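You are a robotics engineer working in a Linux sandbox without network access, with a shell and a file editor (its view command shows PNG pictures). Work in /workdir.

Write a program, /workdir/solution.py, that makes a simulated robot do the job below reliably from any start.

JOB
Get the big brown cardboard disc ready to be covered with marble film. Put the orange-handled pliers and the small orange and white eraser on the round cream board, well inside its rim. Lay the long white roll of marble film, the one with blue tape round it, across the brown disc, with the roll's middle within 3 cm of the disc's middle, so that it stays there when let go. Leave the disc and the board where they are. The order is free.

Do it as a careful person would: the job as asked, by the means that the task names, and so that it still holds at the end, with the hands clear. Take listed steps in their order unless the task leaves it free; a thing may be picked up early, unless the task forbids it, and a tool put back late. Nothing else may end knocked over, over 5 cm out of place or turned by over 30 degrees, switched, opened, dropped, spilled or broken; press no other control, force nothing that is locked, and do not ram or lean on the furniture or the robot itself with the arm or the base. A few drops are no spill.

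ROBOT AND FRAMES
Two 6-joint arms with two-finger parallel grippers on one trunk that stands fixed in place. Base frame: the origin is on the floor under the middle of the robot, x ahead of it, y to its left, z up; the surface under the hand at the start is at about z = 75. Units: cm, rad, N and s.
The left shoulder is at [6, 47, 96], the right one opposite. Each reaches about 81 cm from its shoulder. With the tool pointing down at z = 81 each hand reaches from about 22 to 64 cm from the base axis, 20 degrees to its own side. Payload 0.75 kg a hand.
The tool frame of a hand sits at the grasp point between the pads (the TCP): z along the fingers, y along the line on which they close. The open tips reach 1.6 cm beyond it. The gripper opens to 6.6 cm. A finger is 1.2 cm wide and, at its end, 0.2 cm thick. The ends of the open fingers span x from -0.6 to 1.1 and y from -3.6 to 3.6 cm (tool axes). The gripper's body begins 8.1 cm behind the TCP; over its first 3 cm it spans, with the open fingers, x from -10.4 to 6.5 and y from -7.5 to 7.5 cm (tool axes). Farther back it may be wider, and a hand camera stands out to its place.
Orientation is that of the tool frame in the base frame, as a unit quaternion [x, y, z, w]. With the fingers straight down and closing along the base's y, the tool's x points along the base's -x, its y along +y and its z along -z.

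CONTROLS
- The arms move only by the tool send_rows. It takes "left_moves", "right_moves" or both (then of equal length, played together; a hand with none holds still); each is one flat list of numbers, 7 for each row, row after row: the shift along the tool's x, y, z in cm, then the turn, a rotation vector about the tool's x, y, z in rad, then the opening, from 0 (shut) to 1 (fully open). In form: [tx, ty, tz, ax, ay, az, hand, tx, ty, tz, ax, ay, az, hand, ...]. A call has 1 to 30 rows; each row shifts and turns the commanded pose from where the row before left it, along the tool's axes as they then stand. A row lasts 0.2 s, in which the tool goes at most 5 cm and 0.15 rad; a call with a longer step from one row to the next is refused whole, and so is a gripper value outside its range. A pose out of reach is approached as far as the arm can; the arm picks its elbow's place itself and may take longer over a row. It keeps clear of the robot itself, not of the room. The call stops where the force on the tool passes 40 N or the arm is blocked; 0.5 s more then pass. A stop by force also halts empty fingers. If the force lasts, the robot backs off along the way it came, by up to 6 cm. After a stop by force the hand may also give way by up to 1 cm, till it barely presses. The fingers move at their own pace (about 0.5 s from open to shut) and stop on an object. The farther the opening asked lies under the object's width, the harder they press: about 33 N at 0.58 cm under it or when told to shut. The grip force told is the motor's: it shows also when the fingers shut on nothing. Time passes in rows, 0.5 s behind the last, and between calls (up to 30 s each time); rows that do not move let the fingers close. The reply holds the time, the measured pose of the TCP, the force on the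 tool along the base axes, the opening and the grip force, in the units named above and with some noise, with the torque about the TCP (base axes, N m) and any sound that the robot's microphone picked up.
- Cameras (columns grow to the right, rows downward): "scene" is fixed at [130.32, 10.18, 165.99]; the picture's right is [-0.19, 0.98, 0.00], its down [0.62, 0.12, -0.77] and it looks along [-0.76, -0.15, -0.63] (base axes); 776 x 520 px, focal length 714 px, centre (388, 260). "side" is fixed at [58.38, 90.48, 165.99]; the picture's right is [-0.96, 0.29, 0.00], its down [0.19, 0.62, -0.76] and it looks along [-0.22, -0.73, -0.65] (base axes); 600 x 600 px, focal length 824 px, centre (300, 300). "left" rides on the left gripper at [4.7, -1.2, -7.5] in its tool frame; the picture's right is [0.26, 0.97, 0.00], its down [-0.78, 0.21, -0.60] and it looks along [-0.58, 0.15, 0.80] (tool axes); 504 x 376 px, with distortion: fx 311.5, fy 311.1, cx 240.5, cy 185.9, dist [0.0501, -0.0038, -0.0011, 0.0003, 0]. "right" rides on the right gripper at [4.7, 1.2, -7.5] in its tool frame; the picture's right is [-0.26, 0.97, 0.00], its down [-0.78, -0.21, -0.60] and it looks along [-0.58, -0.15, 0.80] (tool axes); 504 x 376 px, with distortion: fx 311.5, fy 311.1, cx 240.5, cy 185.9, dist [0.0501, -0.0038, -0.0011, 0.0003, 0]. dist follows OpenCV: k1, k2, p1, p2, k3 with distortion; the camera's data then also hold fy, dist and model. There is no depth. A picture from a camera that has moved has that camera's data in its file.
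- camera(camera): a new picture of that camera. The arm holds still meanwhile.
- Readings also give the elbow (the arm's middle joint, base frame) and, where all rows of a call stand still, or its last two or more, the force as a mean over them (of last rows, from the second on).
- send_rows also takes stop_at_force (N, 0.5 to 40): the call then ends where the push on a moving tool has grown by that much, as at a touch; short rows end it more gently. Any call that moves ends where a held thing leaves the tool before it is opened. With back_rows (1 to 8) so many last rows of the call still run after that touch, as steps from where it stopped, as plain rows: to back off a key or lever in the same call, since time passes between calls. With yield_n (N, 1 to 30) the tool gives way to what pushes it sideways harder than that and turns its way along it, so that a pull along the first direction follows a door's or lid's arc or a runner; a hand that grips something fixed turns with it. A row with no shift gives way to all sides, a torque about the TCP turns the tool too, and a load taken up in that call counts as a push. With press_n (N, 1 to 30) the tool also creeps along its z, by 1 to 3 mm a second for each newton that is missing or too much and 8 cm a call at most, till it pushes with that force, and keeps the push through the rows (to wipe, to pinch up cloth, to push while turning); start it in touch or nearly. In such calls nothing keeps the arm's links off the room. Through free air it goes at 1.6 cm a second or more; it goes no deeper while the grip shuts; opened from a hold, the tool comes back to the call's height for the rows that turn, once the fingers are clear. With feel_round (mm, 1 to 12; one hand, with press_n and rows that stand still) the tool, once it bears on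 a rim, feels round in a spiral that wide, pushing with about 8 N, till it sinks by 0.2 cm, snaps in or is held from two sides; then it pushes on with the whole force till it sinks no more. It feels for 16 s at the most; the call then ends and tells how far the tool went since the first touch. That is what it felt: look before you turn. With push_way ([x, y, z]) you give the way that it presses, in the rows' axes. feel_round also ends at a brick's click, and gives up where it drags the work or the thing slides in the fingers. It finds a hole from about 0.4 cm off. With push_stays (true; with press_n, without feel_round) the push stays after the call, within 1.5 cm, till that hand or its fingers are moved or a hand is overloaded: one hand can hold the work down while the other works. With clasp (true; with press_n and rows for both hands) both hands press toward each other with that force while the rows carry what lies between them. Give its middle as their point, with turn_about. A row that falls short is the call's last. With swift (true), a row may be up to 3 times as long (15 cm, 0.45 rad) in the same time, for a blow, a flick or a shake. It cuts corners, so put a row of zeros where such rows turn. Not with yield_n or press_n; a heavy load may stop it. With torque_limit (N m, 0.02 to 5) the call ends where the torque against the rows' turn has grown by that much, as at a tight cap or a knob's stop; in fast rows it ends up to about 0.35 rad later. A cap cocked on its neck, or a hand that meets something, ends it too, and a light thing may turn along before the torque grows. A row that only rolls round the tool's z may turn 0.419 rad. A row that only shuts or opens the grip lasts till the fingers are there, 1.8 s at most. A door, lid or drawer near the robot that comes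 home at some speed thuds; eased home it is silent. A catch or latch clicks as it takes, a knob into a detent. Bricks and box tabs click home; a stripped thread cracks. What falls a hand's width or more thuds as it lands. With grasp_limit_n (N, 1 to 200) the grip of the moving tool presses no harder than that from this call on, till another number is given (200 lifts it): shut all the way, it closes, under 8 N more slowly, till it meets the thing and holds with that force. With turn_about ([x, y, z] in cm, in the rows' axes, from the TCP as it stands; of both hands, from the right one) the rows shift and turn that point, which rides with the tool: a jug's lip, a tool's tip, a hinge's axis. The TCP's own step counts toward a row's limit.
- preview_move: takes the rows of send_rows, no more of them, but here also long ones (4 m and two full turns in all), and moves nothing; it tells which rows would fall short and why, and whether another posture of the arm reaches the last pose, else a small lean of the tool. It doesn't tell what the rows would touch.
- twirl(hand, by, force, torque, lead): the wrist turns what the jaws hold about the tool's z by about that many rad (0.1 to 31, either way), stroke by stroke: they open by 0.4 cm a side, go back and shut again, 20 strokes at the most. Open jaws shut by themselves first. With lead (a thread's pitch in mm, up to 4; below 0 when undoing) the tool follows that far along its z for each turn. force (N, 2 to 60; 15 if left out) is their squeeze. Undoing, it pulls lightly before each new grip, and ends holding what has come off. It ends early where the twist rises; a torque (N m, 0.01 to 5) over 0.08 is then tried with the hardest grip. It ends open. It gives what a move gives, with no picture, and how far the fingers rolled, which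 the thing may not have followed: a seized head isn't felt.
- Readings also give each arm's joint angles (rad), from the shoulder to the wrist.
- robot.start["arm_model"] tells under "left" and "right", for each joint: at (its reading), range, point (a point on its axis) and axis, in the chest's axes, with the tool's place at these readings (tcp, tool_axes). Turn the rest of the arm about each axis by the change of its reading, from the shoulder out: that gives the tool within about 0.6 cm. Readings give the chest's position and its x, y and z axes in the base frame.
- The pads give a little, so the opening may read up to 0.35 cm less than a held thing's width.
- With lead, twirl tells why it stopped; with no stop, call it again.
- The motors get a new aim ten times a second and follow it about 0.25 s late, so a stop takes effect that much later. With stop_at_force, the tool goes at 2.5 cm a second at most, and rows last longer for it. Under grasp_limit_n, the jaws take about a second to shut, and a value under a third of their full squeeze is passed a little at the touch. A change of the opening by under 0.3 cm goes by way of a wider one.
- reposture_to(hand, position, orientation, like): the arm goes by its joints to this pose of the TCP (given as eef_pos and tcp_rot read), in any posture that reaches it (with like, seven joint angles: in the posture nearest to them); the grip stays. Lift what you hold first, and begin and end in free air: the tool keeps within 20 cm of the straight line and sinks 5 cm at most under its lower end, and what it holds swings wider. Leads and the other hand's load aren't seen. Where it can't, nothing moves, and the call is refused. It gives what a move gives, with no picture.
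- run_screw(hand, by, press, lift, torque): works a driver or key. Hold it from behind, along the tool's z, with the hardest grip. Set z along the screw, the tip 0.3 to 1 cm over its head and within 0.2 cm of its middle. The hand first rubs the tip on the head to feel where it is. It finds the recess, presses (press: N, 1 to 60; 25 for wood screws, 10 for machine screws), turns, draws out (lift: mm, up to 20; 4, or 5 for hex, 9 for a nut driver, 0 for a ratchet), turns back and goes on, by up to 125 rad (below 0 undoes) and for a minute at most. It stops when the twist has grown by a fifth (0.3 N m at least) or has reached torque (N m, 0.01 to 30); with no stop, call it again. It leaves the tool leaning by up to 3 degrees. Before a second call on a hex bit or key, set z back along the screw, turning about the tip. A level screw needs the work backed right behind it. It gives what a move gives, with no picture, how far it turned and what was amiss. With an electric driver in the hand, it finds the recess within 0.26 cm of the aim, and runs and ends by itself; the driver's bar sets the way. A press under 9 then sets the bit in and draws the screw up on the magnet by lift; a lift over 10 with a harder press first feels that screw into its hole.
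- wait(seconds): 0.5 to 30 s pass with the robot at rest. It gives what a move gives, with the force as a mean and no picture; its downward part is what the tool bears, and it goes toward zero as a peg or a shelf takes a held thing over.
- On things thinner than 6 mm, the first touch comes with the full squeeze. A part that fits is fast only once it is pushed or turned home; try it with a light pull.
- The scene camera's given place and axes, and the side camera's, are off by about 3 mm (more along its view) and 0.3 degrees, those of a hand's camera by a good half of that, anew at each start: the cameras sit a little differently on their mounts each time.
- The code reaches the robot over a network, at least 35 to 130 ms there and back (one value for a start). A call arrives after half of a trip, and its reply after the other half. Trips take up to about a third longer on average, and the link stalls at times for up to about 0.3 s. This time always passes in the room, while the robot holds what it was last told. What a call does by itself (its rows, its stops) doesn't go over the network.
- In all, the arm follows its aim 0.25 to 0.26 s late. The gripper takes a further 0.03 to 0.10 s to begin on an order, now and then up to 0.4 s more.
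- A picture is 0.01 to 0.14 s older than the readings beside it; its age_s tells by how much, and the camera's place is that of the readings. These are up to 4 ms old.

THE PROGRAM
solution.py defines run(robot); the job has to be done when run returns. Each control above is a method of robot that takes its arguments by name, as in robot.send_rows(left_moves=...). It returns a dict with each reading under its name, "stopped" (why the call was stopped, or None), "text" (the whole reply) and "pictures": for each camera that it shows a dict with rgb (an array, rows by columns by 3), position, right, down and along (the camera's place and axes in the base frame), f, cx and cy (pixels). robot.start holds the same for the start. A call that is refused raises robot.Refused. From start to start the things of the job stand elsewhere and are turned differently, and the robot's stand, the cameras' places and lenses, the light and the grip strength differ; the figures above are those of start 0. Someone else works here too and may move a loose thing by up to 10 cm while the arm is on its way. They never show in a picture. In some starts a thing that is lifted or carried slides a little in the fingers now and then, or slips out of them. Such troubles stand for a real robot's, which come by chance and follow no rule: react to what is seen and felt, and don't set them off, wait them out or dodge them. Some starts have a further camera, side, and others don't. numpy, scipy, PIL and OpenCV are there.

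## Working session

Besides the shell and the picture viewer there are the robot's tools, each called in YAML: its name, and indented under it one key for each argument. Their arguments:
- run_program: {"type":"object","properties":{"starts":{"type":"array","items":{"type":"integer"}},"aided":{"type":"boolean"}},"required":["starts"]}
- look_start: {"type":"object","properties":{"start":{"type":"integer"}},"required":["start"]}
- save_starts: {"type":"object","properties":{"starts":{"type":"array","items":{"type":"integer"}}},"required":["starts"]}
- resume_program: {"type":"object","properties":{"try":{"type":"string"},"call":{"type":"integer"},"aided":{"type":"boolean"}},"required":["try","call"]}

Start 0 reads:
time: 0.0
left_eef_pos: [26.56, 11.71, 106.87]
left_tcp_rot: [0.001, 1.0, 0.004, -0.003]
left_ft_force: [0.3, -0.5, 1.3]
left_ft_torque: [0.02, 0.02, 0.01]
left_finger_gap: 6.59
left_grasp_force: 0.1
left_joint angles: [1.044, 0.176, 0.0, 1.316, 0.002, 1.66, 1.04]
left_elbow: [11.55, 37.38, 124.42]
right_eef_pos: [31.75, -15.64, 102.3]
right_tcp_rot: [0.0, 1.0, -0.004, -0.003]
right_ft_force: [0.2, 0.3, 0.5]
right_ft_torque: [0.02, -0.03, 0.01]
right_finger_gap: 6.61
right_grasp_force: 0.0
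right_joint angles: [0.883, 0.168, 0.0, 1.48, 0.0, 1.504, 0.881]
right_elbow: [12.94, -38.41, 124.7]
chest position: [0.01, -0.0, 95.99]
chest axes: [[1.0, -0.0002, 0.0], [0.0002, 1.0, 0.0], [0.0, 0.0, 1.0]]
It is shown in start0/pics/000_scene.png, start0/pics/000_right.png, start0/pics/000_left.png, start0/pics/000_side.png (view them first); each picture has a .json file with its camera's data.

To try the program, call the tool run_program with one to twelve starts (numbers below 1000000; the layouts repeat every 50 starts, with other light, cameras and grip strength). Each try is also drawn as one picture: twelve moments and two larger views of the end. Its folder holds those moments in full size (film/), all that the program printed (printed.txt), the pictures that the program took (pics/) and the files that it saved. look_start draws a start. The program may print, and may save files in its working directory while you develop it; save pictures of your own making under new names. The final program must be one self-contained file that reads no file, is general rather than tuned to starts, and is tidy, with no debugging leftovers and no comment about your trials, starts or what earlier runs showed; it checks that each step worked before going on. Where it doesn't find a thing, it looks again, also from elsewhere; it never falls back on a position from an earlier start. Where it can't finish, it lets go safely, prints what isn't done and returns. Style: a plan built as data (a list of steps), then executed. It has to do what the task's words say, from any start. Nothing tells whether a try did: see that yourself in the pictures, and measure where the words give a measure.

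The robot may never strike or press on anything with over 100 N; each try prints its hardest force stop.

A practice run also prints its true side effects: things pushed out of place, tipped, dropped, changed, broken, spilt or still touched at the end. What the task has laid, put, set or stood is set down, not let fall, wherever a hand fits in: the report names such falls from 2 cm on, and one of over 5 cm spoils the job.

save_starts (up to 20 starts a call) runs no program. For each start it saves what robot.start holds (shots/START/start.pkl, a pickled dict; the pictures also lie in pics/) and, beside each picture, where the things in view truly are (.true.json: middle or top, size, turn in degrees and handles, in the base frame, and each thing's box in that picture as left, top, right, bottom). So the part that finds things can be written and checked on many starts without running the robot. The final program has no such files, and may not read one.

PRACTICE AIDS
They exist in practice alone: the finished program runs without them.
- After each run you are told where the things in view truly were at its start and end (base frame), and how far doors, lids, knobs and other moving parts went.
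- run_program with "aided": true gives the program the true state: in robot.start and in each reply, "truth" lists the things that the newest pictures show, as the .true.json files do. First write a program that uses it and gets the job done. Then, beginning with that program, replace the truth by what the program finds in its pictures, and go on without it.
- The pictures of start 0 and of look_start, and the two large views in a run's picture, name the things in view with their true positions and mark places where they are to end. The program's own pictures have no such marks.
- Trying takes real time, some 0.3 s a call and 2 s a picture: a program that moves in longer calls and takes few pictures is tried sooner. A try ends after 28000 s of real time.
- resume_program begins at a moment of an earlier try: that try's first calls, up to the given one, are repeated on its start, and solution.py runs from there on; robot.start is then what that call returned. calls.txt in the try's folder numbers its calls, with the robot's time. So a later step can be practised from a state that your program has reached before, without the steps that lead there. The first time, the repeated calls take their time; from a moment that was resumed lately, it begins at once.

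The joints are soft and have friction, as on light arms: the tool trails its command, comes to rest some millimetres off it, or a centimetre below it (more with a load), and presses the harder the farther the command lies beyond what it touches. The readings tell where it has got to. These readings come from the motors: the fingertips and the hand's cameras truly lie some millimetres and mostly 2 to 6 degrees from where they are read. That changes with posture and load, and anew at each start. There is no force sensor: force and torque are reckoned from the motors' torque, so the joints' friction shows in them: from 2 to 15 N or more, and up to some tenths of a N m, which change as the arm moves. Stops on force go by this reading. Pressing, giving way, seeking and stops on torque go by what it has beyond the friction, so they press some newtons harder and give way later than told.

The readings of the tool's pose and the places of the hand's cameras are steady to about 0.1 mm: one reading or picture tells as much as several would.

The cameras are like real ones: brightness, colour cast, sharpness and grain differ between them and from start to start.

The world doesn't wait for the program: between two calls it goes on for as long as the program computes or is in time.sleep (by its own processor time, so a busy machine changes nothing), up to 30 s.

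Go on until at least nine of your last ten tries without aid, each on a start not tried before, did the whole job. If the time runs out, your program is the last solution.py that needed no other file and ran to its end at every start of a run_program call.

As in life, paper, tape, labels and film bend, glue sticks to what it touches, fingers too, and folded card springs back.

```bash
cd /workdir; ls -laR . | head -50; cat start0/pics/*.json; nproc; free -g; python3 -c "import cv2, scipy, numpy; print(cv2.__version__, scipy.__version__, numpy.__version__)"; pip list 2>/dev/null
```

```text
.:
total 16
drwxr-xr-x  4 agent agent 4096 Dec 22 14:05 .
drwxr-xr-x 22 root  root  4096 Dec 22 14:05 ..
drwxr-xr-x  2 agent agent 4096 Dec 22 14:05 pics
drwxr-xr-x  3 agent agent 4096 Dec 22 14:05 start0

./pics:
total 8
drwxr-xr-x 2 agent agent 4096 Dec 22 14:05 .
drwxr-xr-x 4 agent agent 4096 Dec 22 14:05 ..

./start0:
total 12
drwxr-xr-x 3 agent agent 4096 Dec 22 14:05 .
drwxr-xr-x 4 agent agent 4096 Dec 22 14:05 ..
drwxr-xr-x 2 agent agent 4096 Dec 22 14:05 pics

./start0/pics:
total 1568
drwxr-xr-x 2 agent agent   4096 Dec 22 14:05 .
drwxr-xr-x 3 agent agent   4096 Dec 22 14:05 ..
-rw-r--r-- 1 agent agent    273 Jan  1  1970 000_left.json
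-rw-r--r-- 1 agent agent 250364 Jan  1  1970 000_left.png
-rw-r--r-- 1 agent agent    277 Jan  1  1970 000_right.json
-rw-r--r-- 1 agent agent 249533 Jan  1  1970 000_right.png
-rw-r--r-- 1 agent agent    195 Jan  1  1970 000_scene.json
-rw-r--r-- 1 agent agent 560140 Jan  1  1970 000_scene.png
-rw-r--r-- 1 agent agent    194 Jan  1  1970 000_side.json
-rw-r--r-- 1 agent agent 512646 Jan  1  1970 000_side.png
{"position": [21.8, 10.42, 114.42], "right": [-0.2532, 0.9674, 0.0101], "down": [0.7794, 0.1977, 0.5945], "along": [0.573, 0.1584, -0.8041], "f": 311.5, "cx": 240.5, "cy": 185.9, "fy": 311.1, "dist": [0.0501, -0.0038, -0.0011, 0.0003, 0], "model": "radial", "age_s": 0.049}{"position": [26.98, -14.29, 109.93], "right": [0.257, 0.9664, -0.0079], "down": [0.7784, -0.2022, 0.5943], "along": [0.5728, -0.1589, -0.8041], "f": 311.5, "cx": 240.5, "cy": 185.9, "fy": 311.1, "dist": [0.0501, -0.0038, -0.0011, 0.0003, 0], "model": "radial", "age_s": 0.035}{"position": [130.32, 10.18, 165.99], "right": [-0.1886, 0.982, 0.0], "down": [0.6221, 0.1195, -0.7738], "along": [-0.7599, -0.146, -0.6335], "f": 714.3, "cx": 388.0, "cy": 260.0, "age_s": 0.031}{"position": [58.38, 90.48, 165.99], "right": [-0.9558, 0.294, 0.0], "down": [0.1899, 0.6173, -0.7634], "along": [-0.2245, -0.7297, -0.6459], "f": 824.2, "cx": 300.0, "cy": 300.0, "age_s": 0.05}2
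               total        used        free      shared  buff/cache   available
Mem:               3           0           3           0           0           3
Swap:              0           0           0
4.12.0 1.16.1 2.3.5
```

View /workdir/start0/pics/000_scene.png

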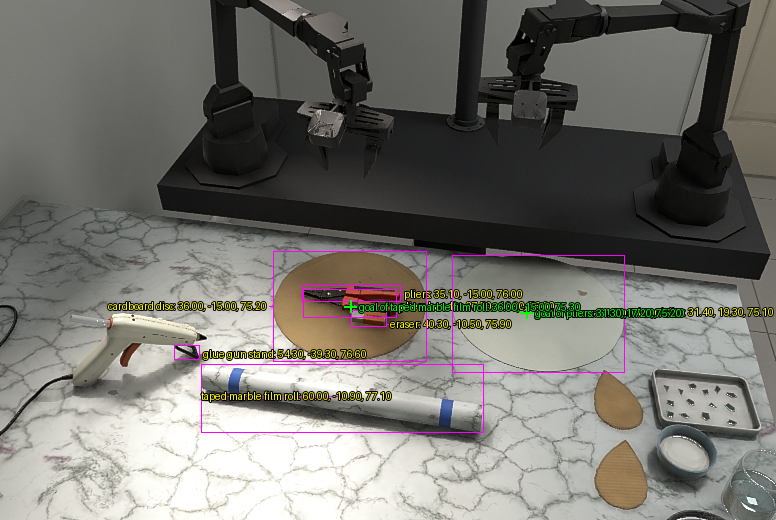

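View /workdir/start0/pics/000_right.png

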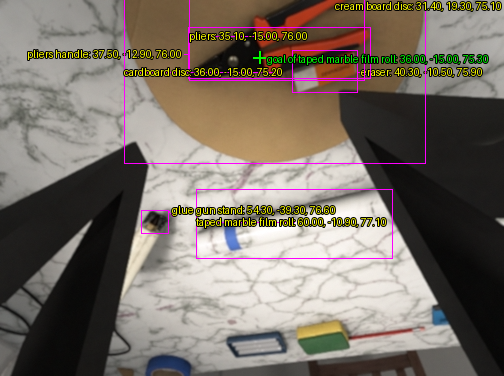

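View /workdir/start0/pics/000_left.png

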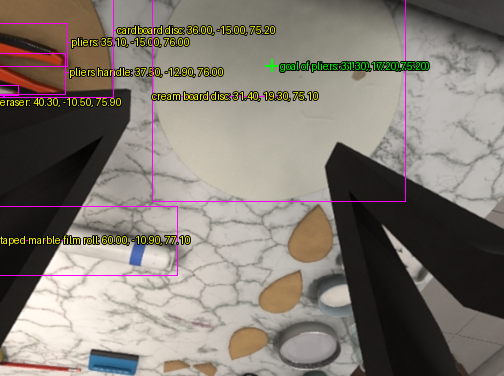

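View /workdir/start0/pics/000_side.png

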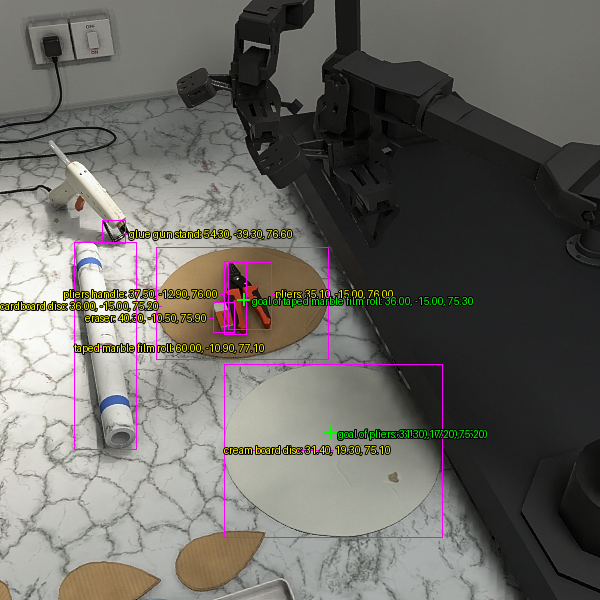

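save_starts:
  starts: [0,1,2,3,4,5,6,7,8,9,10,11,12,13,14,15,16,17,18,19]

```text
shots/0: start.pkl, pics/000_scene.true.json, pics/000_right.true.json, pics/000_left.true.json, pics/000_side.true.json
shots/1: start.pkl, pics/000_scene.true.json, pics/000_right.true.json, pics/000_left.true.json, pics/000_side.true.json
shots/2: start.pkl, pics/000_scene.true.json, pics/000_right.true.json, pics/000_left.true.json, pics/000_side.true.json
shots/3: start.pkl, pics/000_scene.true.json, pics/000_right.true.json, pics/000_left.true.json, pics/000_side.true.json
shots/4: start.pkl, pics/000_scene.true.json, pics/000_right.true.json, pics/000_left.true.json, pics/000_side.true.json
shots/5: start.pkl, pics/000_scene.true.json, pics/000_right.true.json, pics/000_left.true.json, pics/000_side.true.json
shots/6: start.pkl, pics/000_scene.true.json, pics/000_right.true.json, pics/000_left.true.json, pics/000_side.true.json
shots/7: start.pkl, pics/000_scene.true.json, pics/000_right.true.json, pics/000_left.true.json, pics/000_side.true.json
shots/8: start.pkl, pics/000_scene.true.json, pics/000_right.true.json, pics/000_left.true.json, pics/000_side.true.json
shots/9: start.pkl, pics/000_scene.true.json, pics/000_right.true.json, pics/000_left.true.json, pics/000_side.true.json
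shots/10: start.pkl, pics/000_scene.true.json, pics/000_right.true.json, pics/000_left.true.json, pics/000_side.true.json
shots/11: start.pkl, pics/000_scene.true.json, pics/000_right.true.json, pics/000_left.true.json, pics/000_side.true.json
shots/12: start.pkl, pics/000_scene.true.json, pics/000_right.true.json, pics/000_left.true.json, pics/000_side.true.json
shots/13: start.pkl, pics/000_scene.true.json, pics/000_right.true.json, pics/000_left.true.json, pics/000_side.true.json
shots/14: start.pkl, pics/000_scene.true.json, pics/000_right.true.json, pics/000_left.true.json, pics/000_side.true.json
shots/15: start.pkl, pics/000_scene.true.json, pics/000_right.true.json, pics/000_left.true.json, pics/000_side.true.json
shots/16: start.pkl, pics/000_scene.true.json, pics/000_right.true.json, pics/000_left.true.json, pics/000_side.true.json
shots/17: start.pkl, pics/000_scene.true.json, pics/000_right.true.json, pics/000_left.true.json, pics/000_side.true.json
shots/18: start.pkl, pics/000_scene.true.json, pics/000_right.true.json, pics/000_left.true.json, pics/000_side.true.json
shots/19: start.pkl, pics/000_scene.true.json, pics/000_right.true.json, pics/000_left.true.json, pics/000_side.true.json
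```

```bash
cd /workdir; ls -R shots/1; cat shots/0/pics/000_scene.true.json; echo; cat shots/0/pics/000_right.true.json; echo; python3 -c "
import pickle
s=pickle.load(open('shots/0/start.pkl','rb'))
for k,v in s.items():
    if k=='pictures':
        for c,p in v.items(): print(c,{a:(b if a!='rgb' else b.shape) for a,b in p.items()})
    else: print(k,repr(v))
"
```

```text
shots/1:
pics
start.pkl

shots/1/pics:
000_left.json
000_left.png
000_left.true.json
000_right.json
000_right.png
000_right.true.json
000_scene.json
000_scene.png
000_scene.true.json
000_side.json
000_side.png
000_side.true.json
{"time_s": 0.0, "things": [{"name": "eraser", "centre": [40.3, -10.5, 75.9], "size": [6.2, 2.2, 1.2], "yaw": -90.0, "tilt": 0, "foot_top_z": [75.3, 76.5], "box": [351, 310, 386, 326]}, {"name": "cream board", "top": [31.3, 17.2, 75.2], "size": [18.0, 21.0], "yaw": 89.0}, {"name": "pliers", "centre": [35.1, -15.0, 76.0], "size": [18.3, 4.2, 1.4], "yaw": -90.0, "tilt": 0, "foot_top_z": [75.3, 76.7], "box": [302, 285, 400, 301]}, {"name": "taped marble film roll", "centre": [60.0, -10.9, 77.1], "size": [45.0, 4.2, 4.2], "yaw": -90.0, "tilt": 0, "foot_top_z": [75.0, 79.2], "box": [201, 364, 483, 432]}, {"name": "brown cardboard disc", "top": [36.0, -15.0, 75.3], "size": [19.0, 19.0], "yaw": -90.0}, {"name": "pliers handle", "centre": [37.5, -12.9, 76.0], "moves": "turns", "axis": [0.0, 0.0, -1.0], "pivot": [36.0, -19.0, 75.3], "now": -0.0, "shut_open": [0.0, 22.0], "box": [303, 289, 396, 317]}, {"name": "cardboard disc", "centre": [36.0, -15.0, 75.2], "size": [28.5, 29.1, 0.3], "yaw": -90.0, "tilt": 0, "foot_top_z": [75.0, 75.3], "box": [273, 251, 426, 361]}, {"name": "cream board disc", "centre": [31.4, 19.3, 75.1], "size": [31.1, 30.9, 0.2], "yaw": 89.0, "tilt": 0, "foot_top_z":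 [75.0, 75.2], "box": [452, 255, 624, 372]}, {"name": "glue gun stand", "centre": [54.3, -39.3, 76.6], "moves": "turns", "axis": [-0.83, -0.56, 0.0], "pivot": [55.0, -40.8, 78.4], "now": -0.0, "shut_open": [0.0, 135.0], "box": [174, 345, 199, 359]}]}
{"time_s": 0.0, "things": [{"name": "eraser", "centre": [40.3, -10.5, 75.9], "size": [6.2, 2.2, 1.2], "yaw": -90.0, "tilt": 0, "foot_top_z": [75.3, 76.5], "box": [292, 50, 357, 92]}, {"name": "cream board", "top": [31.3, 17.2, 75.2], "size": [18.0, 21.0], "yaw": 89.0}, {"name": "pliers", "centre": [35.1, -15.0, 76.0], "size": [18.3, 4.2, 1.4], "yaw": -90.0, "tilt": 0, "foot_top_z": [75.3, 76.7], "box": [189, -12, 364, 80]}, {"name": "taped marble film roll", "centre": [60.0, -10.9, 77.1], "size": [45.0, 4.2, 4.2], "yaw": -90.0, "tilt": 0, "foot_top_z": [75.0, 79.2], "box": [196, 189, 392, 258]}, {"name": "brown cardboard disc", "top": [36.0, -15.0, 75.3], "size": [19.0, 19.0], "yaw": -90.0}, {"name": "pliers handle", "centre": [37.5, -12.9, 76.0], "moves": "turns", "axis": [0.0, 0.0, -1.0], "pivot": [36.0, -19.0, 75.3], "now": -0.0, "shut_open": [0.0, 22.0], "box": [188, 27, 370, 78]}, {"name": "cardboard disc", "centre": [36.0, -15.0, 75.2], "size": [28.5, 29.1, 0.3], "yaw": -90.0, "tilt": 0, "foot_top_z": [75.0, 75.3], "box": [124, -13, 425, 163]}, {"name": "cream board disc", "centre": [31.4, 19.3, 75.1], "size": [31.1, 30.9, 0.2], "yaw": 89.0, "tilt": 0, "foot_top_z": [75.0, 75.2], "box": [503, -16, 511, -4]}, {"name": "glue gun stand", "centre": [54.3, -39.3, 76.6], "moves": "turns", "axis": [-0.83, -0.56, 0.0], "pivot": [55.0, -40.8, 78.4], "now": -0.0, "shut_open": [0.0, 135.0], "box": [141, 210, 168, 233]}]}
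stopped None
text 'time: 0.0\nleft_eef_pos: [26.56, 11.71, 106.87]\nleft_tcp_rot: [0.001, 1.0, 0.004, -0.003]\nleft_ft_force: [0.3, -0.5, 1.3]\nleft_ft_torque: [0.02, 0.02, 0.01]\nleft_finger_gap: 6.59\nleft_grasp_force: 0.1\nleft_joint angles: [1.044, 0.176, 0.0, 1.316, 0.002, 1.66, 1.04]\nleft_elbow: [11.55, 37.38, 124.42]\nright_eef_pos: [31.75, -15.64, 102.3]\nright_tcp_rot: [0.0, 1.0, -0.004, -0.003]\nright_ft_force: [0.2, 0.3, 0.5]\nright_ft_torque: [0.02, -0.03, 0.01]\nright_finger_gap: 6.61\nright_grasp_force: 0.0\nright_joint angles: [0.883, 0.168, 0.0, 1.48, 0.0, 1.504, 0.881]\nright_elbow: [12.94, -38.41, 124.7]\nchest position: [0.01, -0.0, 95.99]\nchest axes: [[1.0, -0.0002, 0.0], [0.0002, 1.0, 0.0], [0.0, 0.0, 1.0]]'
time 0.0
left_eef_pos [26.56, 11.71, 106.87]
left_tcp_rot [0.001, 1.0, 0.004, -0.003]
left_ft_force [0.3, -0.5, 1.3]
left_ft_torque [0.02, 0.02, 0.01]
left_finger_gap 6.59
left_grasp_force 0.1
left_joint angles [1.044, 0.176, 0.0, 1.316, 0.002, 1.66, 1.04]
left_elbow [11.55, 37.38, 124.42]
right_eef_pos [31.75, -15.64, 102.3]
right_tcp_rot [0.0, 1.0, -0.004, -0.003]
right_ft_force [0.2, 0.3, 0.5]
right_ft_torque [0.02, -0.03, 0.01]
right_finger_gap 6.61
right_grasp_force 0.0
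right_joint angles [0.883, 0.168, 0.0, 1.48, 0.0, 1.504, 0.881]
right_elbow [12.94, -38.41, 124.7]
chest position [0.01, -0.0, 95.99]
chest axes [[1.0, -0.0002, 0.0], [0.0002, 1.0, 0.0], [0.0, 0.0, 1.0]]
scene {'position': array([130.32,  10.18, 165.99]), 'right': array([-0.1886,  0.982 ,  0.    ]), 'down': array([ 0.6221,  0.1195, -0.7738]), 'along': array([-0.7599, -0.146 , -0.6335]), 'f': 714.3, 'cx': 388.0, 'cy': 260.0, 'age_s': 0.031, 'rgb': (520, 776, 3)}
right {'position': array([ 26.98, -14.29, 109.93]), 'right': array([ 0.257 ,  0.9664, -0.0079]), 'down': array([ 0.7784, -0.2022,  0.5943]), 'along': array([ 0.5728, -0.1589, -0.8041]), 'f': 311.5, 'cx': 240.5, 'cy': 185.9, 'fy': 311.1, 'dist': array([ 0.0501, -0.0038, -0.0011,  0.0003,  0.    ]), 'model': 'radial', 'age_s': 0.035, 'rgb': (376, 504, 3)}
left {'position': array([ 21.8 ,  10.42, 114.42]), 'right': array([-0.2532,  0.9674,  0.0101]), 'down': array([0.7794, 0.1977, 0.5945]), 'along': array([ 0.573 ,  0.1584, -0.8041]), 'f': 311.5, 'cx': 240.5, 'cy': 185.9, 'fy': 311.1, 'dist': array([ 0.0501, -0.0038, -0.0011,  0.0003,  0.    ]), 'model': 'radial', 'age_s': 0.049, 'rgb': (376, 504, 3)}
side {'position': array([ 58.38,  90.48, 165.99]), 'right': array([-0.9558,  0.294 ,  0.    ]), 'down': array([ 0.1899,  0.6173, -0.7634]), 'along': array([-0.2245, -0.7297, -0.6459]), 'f': 824.2, 'cx': 300.0, 'cy': 300.0, 'age_s': 0.05, 'rgb': (600, 600, 3)}
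arm_model {'left': {'at': [1.04301, 0.17628, 0.0, 1.3158, 0.00157, 1.65946, 1.04074], 'range': [[-3.05433, 3.05433], [-1.81514, 1.22173], [0.0, 0.0], [0.03491, 3.10669], [-3.05433, 3.05433], [-1.8326, 2.19911], [-3.05433, 3.05433]], 'point': [[6.0, 47.0, -4.81], [6.0, 47.0, 0.0], [6.0, 47.0, 0.0], [11.6, 37.39, 28.49], [21.65, 20.16, 30.06], [26.67, 11.55, 30.85], [26.6, 11.64, 20.37]], 'axis': [[0.0, 0.0, -1.0], [0.8639, 0.5037, 0.0], [0.0, 0.0, 0.0], [0.8639, 0.5037, 0.0], [-0.5021, 0.8612, -0.0785], [0.864, 0.5036, -0.0016], [0.0065, -0.008, 0.9999]], 'slides': [False, False, False, False, False, False, False], 'tcp': [26.55, 11.71, 10.87], 'tool_axes': [[-1.0, 0.0015, 0.0057], [0.0015, 1.0, 0.008], [-0.0057, 0.008, -1.0]]}, 'right': {'at': [0.88366, 0.1672, 0.0, 1.48074, -0.00052, 1.50412, 0.88191], 'range': [[-3.05433, 3.05433], [-1.81514, 1.22173], [0.0, 0.0], [0.03491, 3.10669], [-3.05433, 3.05433], [-1.8326, 2.19911], [-3.05433, 3.05433]], 'point': [[6.0, -47.0, -4.8], [6.0, -47.0, 0.0], [6.0, -47.0, 0.0], [12.89, -38.6, 28.59], [25.54, -23.19, 27.05], [31.86, -15.48, 26.28], [31.8, -15.57, 15.81]], 'axis': [[0.0, 0.0, 1.0], [-0.7731, 0.6343, 0.0], [0.0, 0.0, 0.0], [-0.7731, 0.6343, 0.0], [0.6325, 0.7708, -0.077], [-0.7731, 0.6343, -0.0006], [-0.0062, -0.0084, -0.9999]], 'slides': [False, False, False, False, False, False, False], 'tcp': [31.75, -15.65, 6.31], 'tool_axes': [[-1.0, -0.0009, 0.0054], [-0.001, 1.0, -0.0084], [-0.0054, -0.0084, -1.0]]}}
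```

save_starts:
  starts: [20,21,22,23,24,25,26,27,28,29,30,31,32,33,34,35,36,37,38,39]

```text
shots/20: start.pkl, pics/000_scene.true.json, pics/000_right.true.json, pics/000_left.true.json, pics/000_side.true.json
shots/21: start.pkl, pics/000_scene.true.json, pics/000_right.true.json, pics/000_left.true.json, pics/000_side.true.json
shots/22: start.pkl, pics/000_scene.true.json, pics/000_right.true.json, pics/000_left.true.json, pics/000_side.true.json
shots/23: start.pkl, pics/000_scene.true.json, pics/000_right.true.json, pics/000_left.true.json, pics/000_side.true.json
shots/24: start.pkl, pics/000_scene.true.json, pics/000_right.true.json, pics/000_left.true.json, pics/000_side.true.json
shots/25: start.pkl, pics/000_scene.true.json, pics/000_right.true.json, pics/000_left.true.json, pics/000_side.true.json
shots/26: start.pkl, pics/000_scene.true.json, pics/000_right.true.json, pics/000_left.true.json, pics/000_side.true.json
shots/27: start.pkl, pics/000_scene.true.json, pics/000_right.true.json, pics/000_left.true.json, pics/000_side.true.json
shots/28: start.pkl, pics/000_scene.true.json, pics/000_right.true.json, pics/000_left.true.json, pics/000_side.true.json
shots/29: start.pkl, pics/000_scene.true.json, pics/000_right.true.json, pics/000_left.true.json, pics/000_side.true.json
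shots/30: start.pkl, pics/000_scene.true.json, pics/000_right.true.json, pics/000_left.true.json, pics/000_side.true.json
shots/31: start.pkl, pics/000_scene.true.json, pics/000_right.true.json, pics/000_left.true.json, pics/000_side.true.json
shots/32: start.pkl, pics/000_scene.true.json, pics/000_right.true.json, pics/000_left.true.json, pics/000_side.true.json
shots/33: start.pkl, pics/000_scene.true.json, pics/000_right.true.json, pics/000_left.true.json, pics/000_side.true.json
shots/34: start.pkl, pics/000_scene.true.json, pics/000_right.true.json, pics/000_left.true.json, pics/000_side.true.json
shots/35: start.pkl, pics/000_scene.true.json, pics/000_right.true.json, pics/000_left.true.json, pics/000_side.true.json
shots/36: start.pkl, pics/000_scene.true.json, pics/000_right.true.json, pics/000_left.true.json, pics/000_side.true.json
shots/37: start.pkl, pics/000_scene.true.json, pics/000_right.true.json, pics/000_left.true.json, pics/000_side.true.json
shots/38: start.pkl, pics/000_scene.true.json, pics/000_right.true.json, pics/000_left.true.json, pics/000_side.true.json
shots/39: start.pkl, pics/000_scene.true.json, pics/000_right.true.json, pics/000_left.true.json, pics/000_side.true.json
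```

```bash
cd /workdir; cat > tab.py <<'E'
import pickle, json, glob, numpy as np, os
for s in sorted(int(d) for d in os.listdir('shots')):
    st=pickle.load(open(f'shots/{s}/start.pkl','rb'))
    T={}
    for f in glob.glob(f'shots/{s}/pics/*.true.json'):
        for t in json.load(open(f))['things']: T[t['name']]=t
    def f(n):
        t=T.get(n)
        if not t: return 'none'
        return '%5.1f %5.1f %4.1f %4.0f'%(*t['centre'],t.get('yaw',0))
    sc=st['pictures']['scene']
    print(s,'side' in st['pictures'],'| D',f('cardboard disc'),'| B',f('cream board disc'),'| P',f('pliers'),'| E',f('eraser'),'| R',f('taped marble film roll'),'| cam',sc['position'].round(0),sc['f'],sc['rgb'].shape[:2], st['chest position'])
E
python3 tab.py
python3 - <<'E'
import cv2, numpy as np
for k in range(0,20,6):
    ims=[cv2.resize(cv2.imread(f'/workdir/shots/{s}/pics/000_scene.png'),(776,520)) for s in range(k,k+6) if s<20]
    while len(ims)<6: ims.append(ims[0]*0)
    cv2.imwrite(f'/workdir/pics/m{k}.png',np.vstack([np.hstack(ims[i:i+2]) for i in (0,2,4)]))
E
```

```text
0 True | D  36.0 -15.0 75.2  -90 | B  31.4  19.3 75.1   89 | P  35.1 -15.0 76.0  -90 | E  40.3 -10.5 75.9  -90 | R  60.0 -10.9 77.1  -90 | cam [130.  10. 166.] 714.3 (520, 776) [0.01, -0.0, 95.99]
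1 True | D  31.0 -20.0 75.2  -90 | B  26.1  13.6 75.1 -168 | P  30.1 -20.0 76.0  -90 | E  35.3 -15.5 75.9  -90 | R  61.9  -3.4 77.1  -90 | cam [ 63.  64. 136.] 655.3 (520, 776) [0.0, 0.01, 96.0]
2 True | D  31.0 -20.0 75.2  -90 | B  27.1  13.4 75.1  -88 | P  30.1 -20.0 76.0  -90 | E  35.3 -15.5 75.9  -90 | R  58.0  -4.5 77.1  -90 | cam [ 70.  33. 157.] 572.2 (520, 776) [0.01, 0.02, 96.0]
3 True | D  31.0 -15.0 75.2  -90 | B  24.8  19.9 75.1   93 | P  30.1 -15.0 76.0  -90 | E  35.3 -10.5 75.9  -90 | R  54.8  -8.2 77.1  -90 | cam [ 79.  31. 154.] 649.4 (520, 776) [-0.01, -0.01, 96.0]
4 True | D  31.0 -20.0 75.2  -90 | B  32.9  11.3 75.1   88 | P  30.1 -20.0 76.0  -90 | E  35.3 -15.5 75.9  -90 | R  62.8 -10.5 77.1  -90 | cam [ 95.  18. 148.] 605.1 (520, 776) [0.01, -0.0, 96.0]
5 True | D  36.0 -20.0 75.2  -90 | B  33.9  13.9 75.1  -90 | P  35.1 -20.0 76.0  -90 | E  40.3 -15.5 75.9  -90 | R  57.1 -11.4 77.1  -90 | cam [ 83.  23. 156.] 660.4 (520, 776) [-0.0, 0.0, 95.99]
6 True | D  31.0 -15.0 75.2  -90 | B  28.1  17.5 75.1   88 | P  30.1 -15.0 76.0  -90 | E  35.3 -10.5 75.9  -90 | R  57.3   1.8 77.1  -90 | cam [ 75.  42. 145.] 546.0 (520, 776) [-0.0, 0.0, 95.98]
7 True | D  31.0 -15.0 75.2  -90 | B  30.8  18.8 75.2 -179 | P  30.1 -15.0 76.0  -90 | E  35.3 -10.5 75.9  -90 | R  57.8   3.6 77.1  -90 | cam [ 85.  27. 148.] 549.3 (520, 776) [-0.0, 0.01, 95.98]
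8 True | D  31.0 -10.0 75.2  -90 | B  27.4  24.2 75.1   94 | P  30.1 -10.0 76.0  -90 | E  35.3  -5.5 75.9  -90 | R  61.9   9.3 77.1  -90 | cam [ 86.  69. 176.] 714.3 (520, 776) [0.01, -0.0, 95.99]
9 True | D  31.0 -15.0 75.2  -90 | B  26.9  18.2 75.1  -95 | P  30.1 -15.0 76.0  -90 | E  35.3 -10.5 75.9  -90 | R  53.6  -9.1 77.1  -90 | cam [ 93.  35. 139.] 714.3 (520, 776) [0.01, 0.02, 96.0]
10 True | D  31.0 -20.0 75.2  -90 | B  25.2  11.7 75.1  -83 | P  30.1 -20.0 76.0  -90 | E  35.3 -15.5 75.9  -90 | R  62.3  -7.9 77.1  -90 | cam [ 97. -15. 150.] 577.9 (520, 776) [0.0, -0.0, 96.02]
11 True | D  36.0 -10.0 75.2  -90 | B  28.5  23.2 75.1 -180 | P  35.1 -10.0 76.0  -90 | E  40.3  -5.5 75.9  -90 | R  59.5   4.8 77.1  -90 | cam [ 75. -37. 149.] 525.3 (520, 776) [-0.02, 0.0, 95.99]
12 True | D  31.0 -15.0 75.2  -90 | B  24.2  15.2 75.1   91 | P  30.1 -15.0 76.0  -90 | E  35.3 -10.5 75.9  -90 | R  51.0 -10.3 77.1  -90 | cam [ 74.  45. 140.] 714.3 (520, 776) [0.0, -0.01, 95.98]
13 True | D  31.0 -20.0 75.2  -90 | B  34.9  12.3 75.2    1 | P  30.1 -20.0 76.0  -90 | E  35.3 -15.5 75.9  -90 | R  59.4 -15.4 77.1  -90 | cam [ 86.  87. 149.] 714.3 (520, 776) [-0.0, 0.01, 95.99]
14 True | D  36.0 -15.0 75.2  -90 | B  33.2  17.9 75.1   91 | P  35.1 -15.0 76.0  -90 | E  40.3 -10.5 75.9  -90 | R  53.6   4.0 77.1  -90 | cam [ 94.  21. 137.] 650.3 (520, 776) [0.01, -0.01, 96.01]
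15 True | D  31.0 -10.0 75.2  -90 | B  27.5  22.2 75.1   88 | P  30.1 -10.0 76.0  -90 | E  35.3  -5.5 75.9  -90 | R  53.6  -4.9 77.1  -90 | cam [ 80.  44. 144.] 681.4 (520, 776) [0.0, -0.0, 96.0]
16 True | D  36.0 -20.0 75.2  -90 | B  33.9  13.9 75.1  -90 | P  35.1 -20.0 76.0  -90 | E  40.3 -15.5 75.9  -90 | R  61.1  -4.1 77.1  -90 | cam [105.  -0. 137.] 714.3 (520, 776) [0.0, -0.0, 95.98]
17 True | D  31.0 -20.0 75.2  -90 | B  28.9  10.8 75.1  180 | P  30.1 -20.0 76.0  -90 | E  35.3 -15.5 75.9  -90 | R  59.1  -8.0 77.1  -90 | cam [ 86.  21. 152.] 601.5 (520, 776) [0.02, -0.01, 96.0]
18 True | D  36.0 -15.0 75.2  -90 | B  38.1  17.3 75.2  -89 | P  35.1 -15.0 76.0  -90 | E  40.3 -10.5 75.9  -90 | R  61.6   4.4 77.1  -90 | cam [ 75.  30. 156.] 517.7 (520, 776) [0.01, 0.0, 95.99]
19 True | D  41.0 -15.0 75.2  -90 | B  36.5  17.7 75.1  -10 | P  40.1 -15.0 76.0  -90 | E  45.3 -10.5 75.9  -90 | R  60.2  -9.9 77.1  -90 | cam [ 64.  58. 149.] 714.3 (520, 776) [0.02, -0.01, 95.99]
20 True | D  36.0 -15.0 75.2  -90 | B  30.9  17.7 75.1  -80 | P  35.1 -15.0 76.0  -90 | E  40.3 -10.5 75.9  -90 | R  60.0  -9.3 77.1  -90 | cam [ 79.  45. 152.] 697.6 (520, 776) [-0.0, 0.01, 96.01]
21 True | D  36.0 -15.0 75.2  -90 | B  33.9  18.9 75.1  -90 | P  35.1 -15.0 76.0  -90 | E  40.3 -10.5 75.9  -90 | R  59.8  -5.0 77.1  -90 | cam [109.  37. 179.] 714.3 (520, 776) [0.0, 0.0, 96.0]
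22 True | D  29.0 -14.8 75.2 -135 | B  49.2  13.4 75.1  138 | P  28.4 -14.2 76.0 -135 | E  35.2 -14.7 75.9 -135 | R  61.7 -26.0 77.1 -135 | cam [139. -10. 163.] 714.3 (520, 776) [0.01, -0.01, 95.99]
23 True | D  36.0 -15.0 75.2  -90 | B  34.2  15.3 75.1  -89 | P  35.1 -15.0 76.0  -90 | E  40.3 -10.5 75.9  -90 | R  62.4   5.4 77.1  -90 | cam [104.  10. 137.] 679.7 (520, 776) [-0.0, 0.0, 96.01]
24 True | D  31.0 -20.0 75.2  -90 | B  32.6  11.7 75.1  176 | P  30.1 -20.0 76.0  -90 | E  35.3 -15.5 75.9  -90 | R  51.4 -15.1 77.1  -90 | cam [ 85.  14. 152.] 705.3 (520, 776) [-0.01, 0.01, 95.99]
25 True | D  36.0 -20.0 75.2  -90 | B  33.9  13.9 75.1  -90 | P  35.1 -20.0 76.0  -90 | E  40.3 -15.5 75.9  -90 | R  58.0  -7.0 77.1  -90 | cam [ 85.  18. 153.] 615.1 (520, 776) [0.01, 0.01, 96.0]
26 True | D  36.0 -20.0 75.2  -90 | B  28.4  12.7 75.1    0 | P  35.1 -20.0 76.0  -90 | E  40.3 -15.5 75.9  -90 | R  59.5  -3.0 77.1  -90 | cam [ 93.  -0. 148.] 659.3 (520, 776) [0.0, -0.0, 96.0]
27 True | D  36.0 -15.0 75.2  -90 | B  32.3  17.3 75.1 -100 | P  35.1 -15.0 76.0  -90 | E  40.3 -10.5 75.9  -90 | R  60.4   4.6 77.1  -90 | cam [ 25. -66. 133.] 684.5 (520, 776) [0.0, 0.01, 96.0]
28 True | D  31.0 -20.0 75.2  -90 | B  26.2  12.3 75.1  -85 | P  30.1 -20.0 76.0  -90 | E  35.3 -15.5 75.9  -90 | R  55.8  -0.7 77.1  -90 | cam [ 51.  62. 137.] 599.0 (520, 776) [-0.01, 0.01, 95.99]
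29 True | D  31.0 -15.0 75.2  -90 | B  26.0  16.9 75.1  176 | P  30.1 -15.0 76.0  -90 | E  35.3 -10.5 75.9  -90 | R  50.5   0.0 77.1  -90 | cam [ 37. -68. 131.] 650.0 (520, 776) [0.01, -0.0, 96.01]
30 True | D  41.0 -20.0 75.2  -90 | B  37.3  11.1 75.1  -89 | P  40.1 -20.0 76.0  -90 | E  45.3 -15.5 75.9  -90 | R  58.5  -9.6 77.1  -90 | cam [ 88.  20. 151.] 666.1 (520, 776) [0.01, -0.02, 95.99]
31 True | D  36.0 -10.0 75.2  -90 | B  33.5  25.7 75.2  179 | P  35.1 -10.0 76.0  -90 | E  40.3  -5.5 75.9  -90 | R  53.9  -3.0 77.1  -90 | cam [ 84. -46. 136.] 582.3 (520, 776) [-0.02, 0.01, 95.98]
32 True | D  31.0 -10.0 75.2  -90 | B  27.3  20.8 75.1    1 | P  30.1 -10.0 76.0  -90 | E  35.3  -5.5 75.9  -90 | R  51.2   7.3 77.1  -90 | cam [ 95.  10. 134.] 714.3 (520, 776) [0.01, 0.01, 96.01]
33 True | D  31.0 -20.0 75.2  -90 | B  27.0  13.5 75.1    5 | P  30.1 -20.0 76.0  -90 | E  35.3 -15.5 75.9  -90 | R  48.2  -8.3 77.1  -90 | cam [ 95.   5. 137.] 714.3 (520, 776) [-0.0, 0.0, 96.0]
34 True | D  31.0 -10.0 75.2  -90 | B  31.0  21.7 75.1    8 | P  30.1 -10.0 76.0  -90 | E  35.3  -5.5 75.9  -90 | R  57.0   6.9 77.1  -90 | cam [ 91.  60. 177.] 714.3 (520, 776) [-0.01, 0.0, 96.01]
35 True | D  31.0 -10.0 75.2  -90 | B  33.0  20.8 75.1   -3 | P  30.1 -10.0 76.0  -90 | E  35.3  -5.5 75.9  -90 | R  51.4   3.2 77.1  -90 | cam [ 99.   5. 133.] 714.3 (520, 776) [0.01, 0.02, 95.99]
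36 True | D  31.0 -20.0 75.2  -90 | B  32.4  11.4 75.1   91 | P  30.1 -20.0 76.0  -90 | E  35.3 -15.5 75.9  -90 | R  61.3 -10.5 77.1  -90 | cam [ 82.  21. 156.] 586.5 (520, 776) [-0.01, -0.0, 96.0]
37 True | D  31.0 -10.0 75.2  -90 | B  27.8  24.6 75.1  175 | P  30.1 -10.0 76.0  -90 | E  35.3  -5.5 75.9  -90 | R  59.9  10.2 77.1  -90 | cam [ 85. -39. 134.] 589.0 (520, 776) [-0.0, -0.01, 96.0]
38 True | D  31.0 -20.0 75.2  -90 | B  28.9  13.9 75.1  -90 | P  30.1 -20.0 76.0  -90 | E  35.3 -15.5 75.9  -90 | R  57.5  -9.4 77.1  -90 | cam [ 69.  44. 152.] 654.4 (520, 776) [-0.01, 0.01, 95.99]
39 True | D  36.0 -20.0 75.2  -90 | B  30.9  12.0 75.1  -95 | P  35.1 -20.0 76.0  -90 | E  40.3 -15.5 75.9  -90 | R  54.9  -3.4 77.1  -90 | cam [ 65.  43. 149.] 595.4 (520, 776) [0.02, 0.01, 96.0]
```

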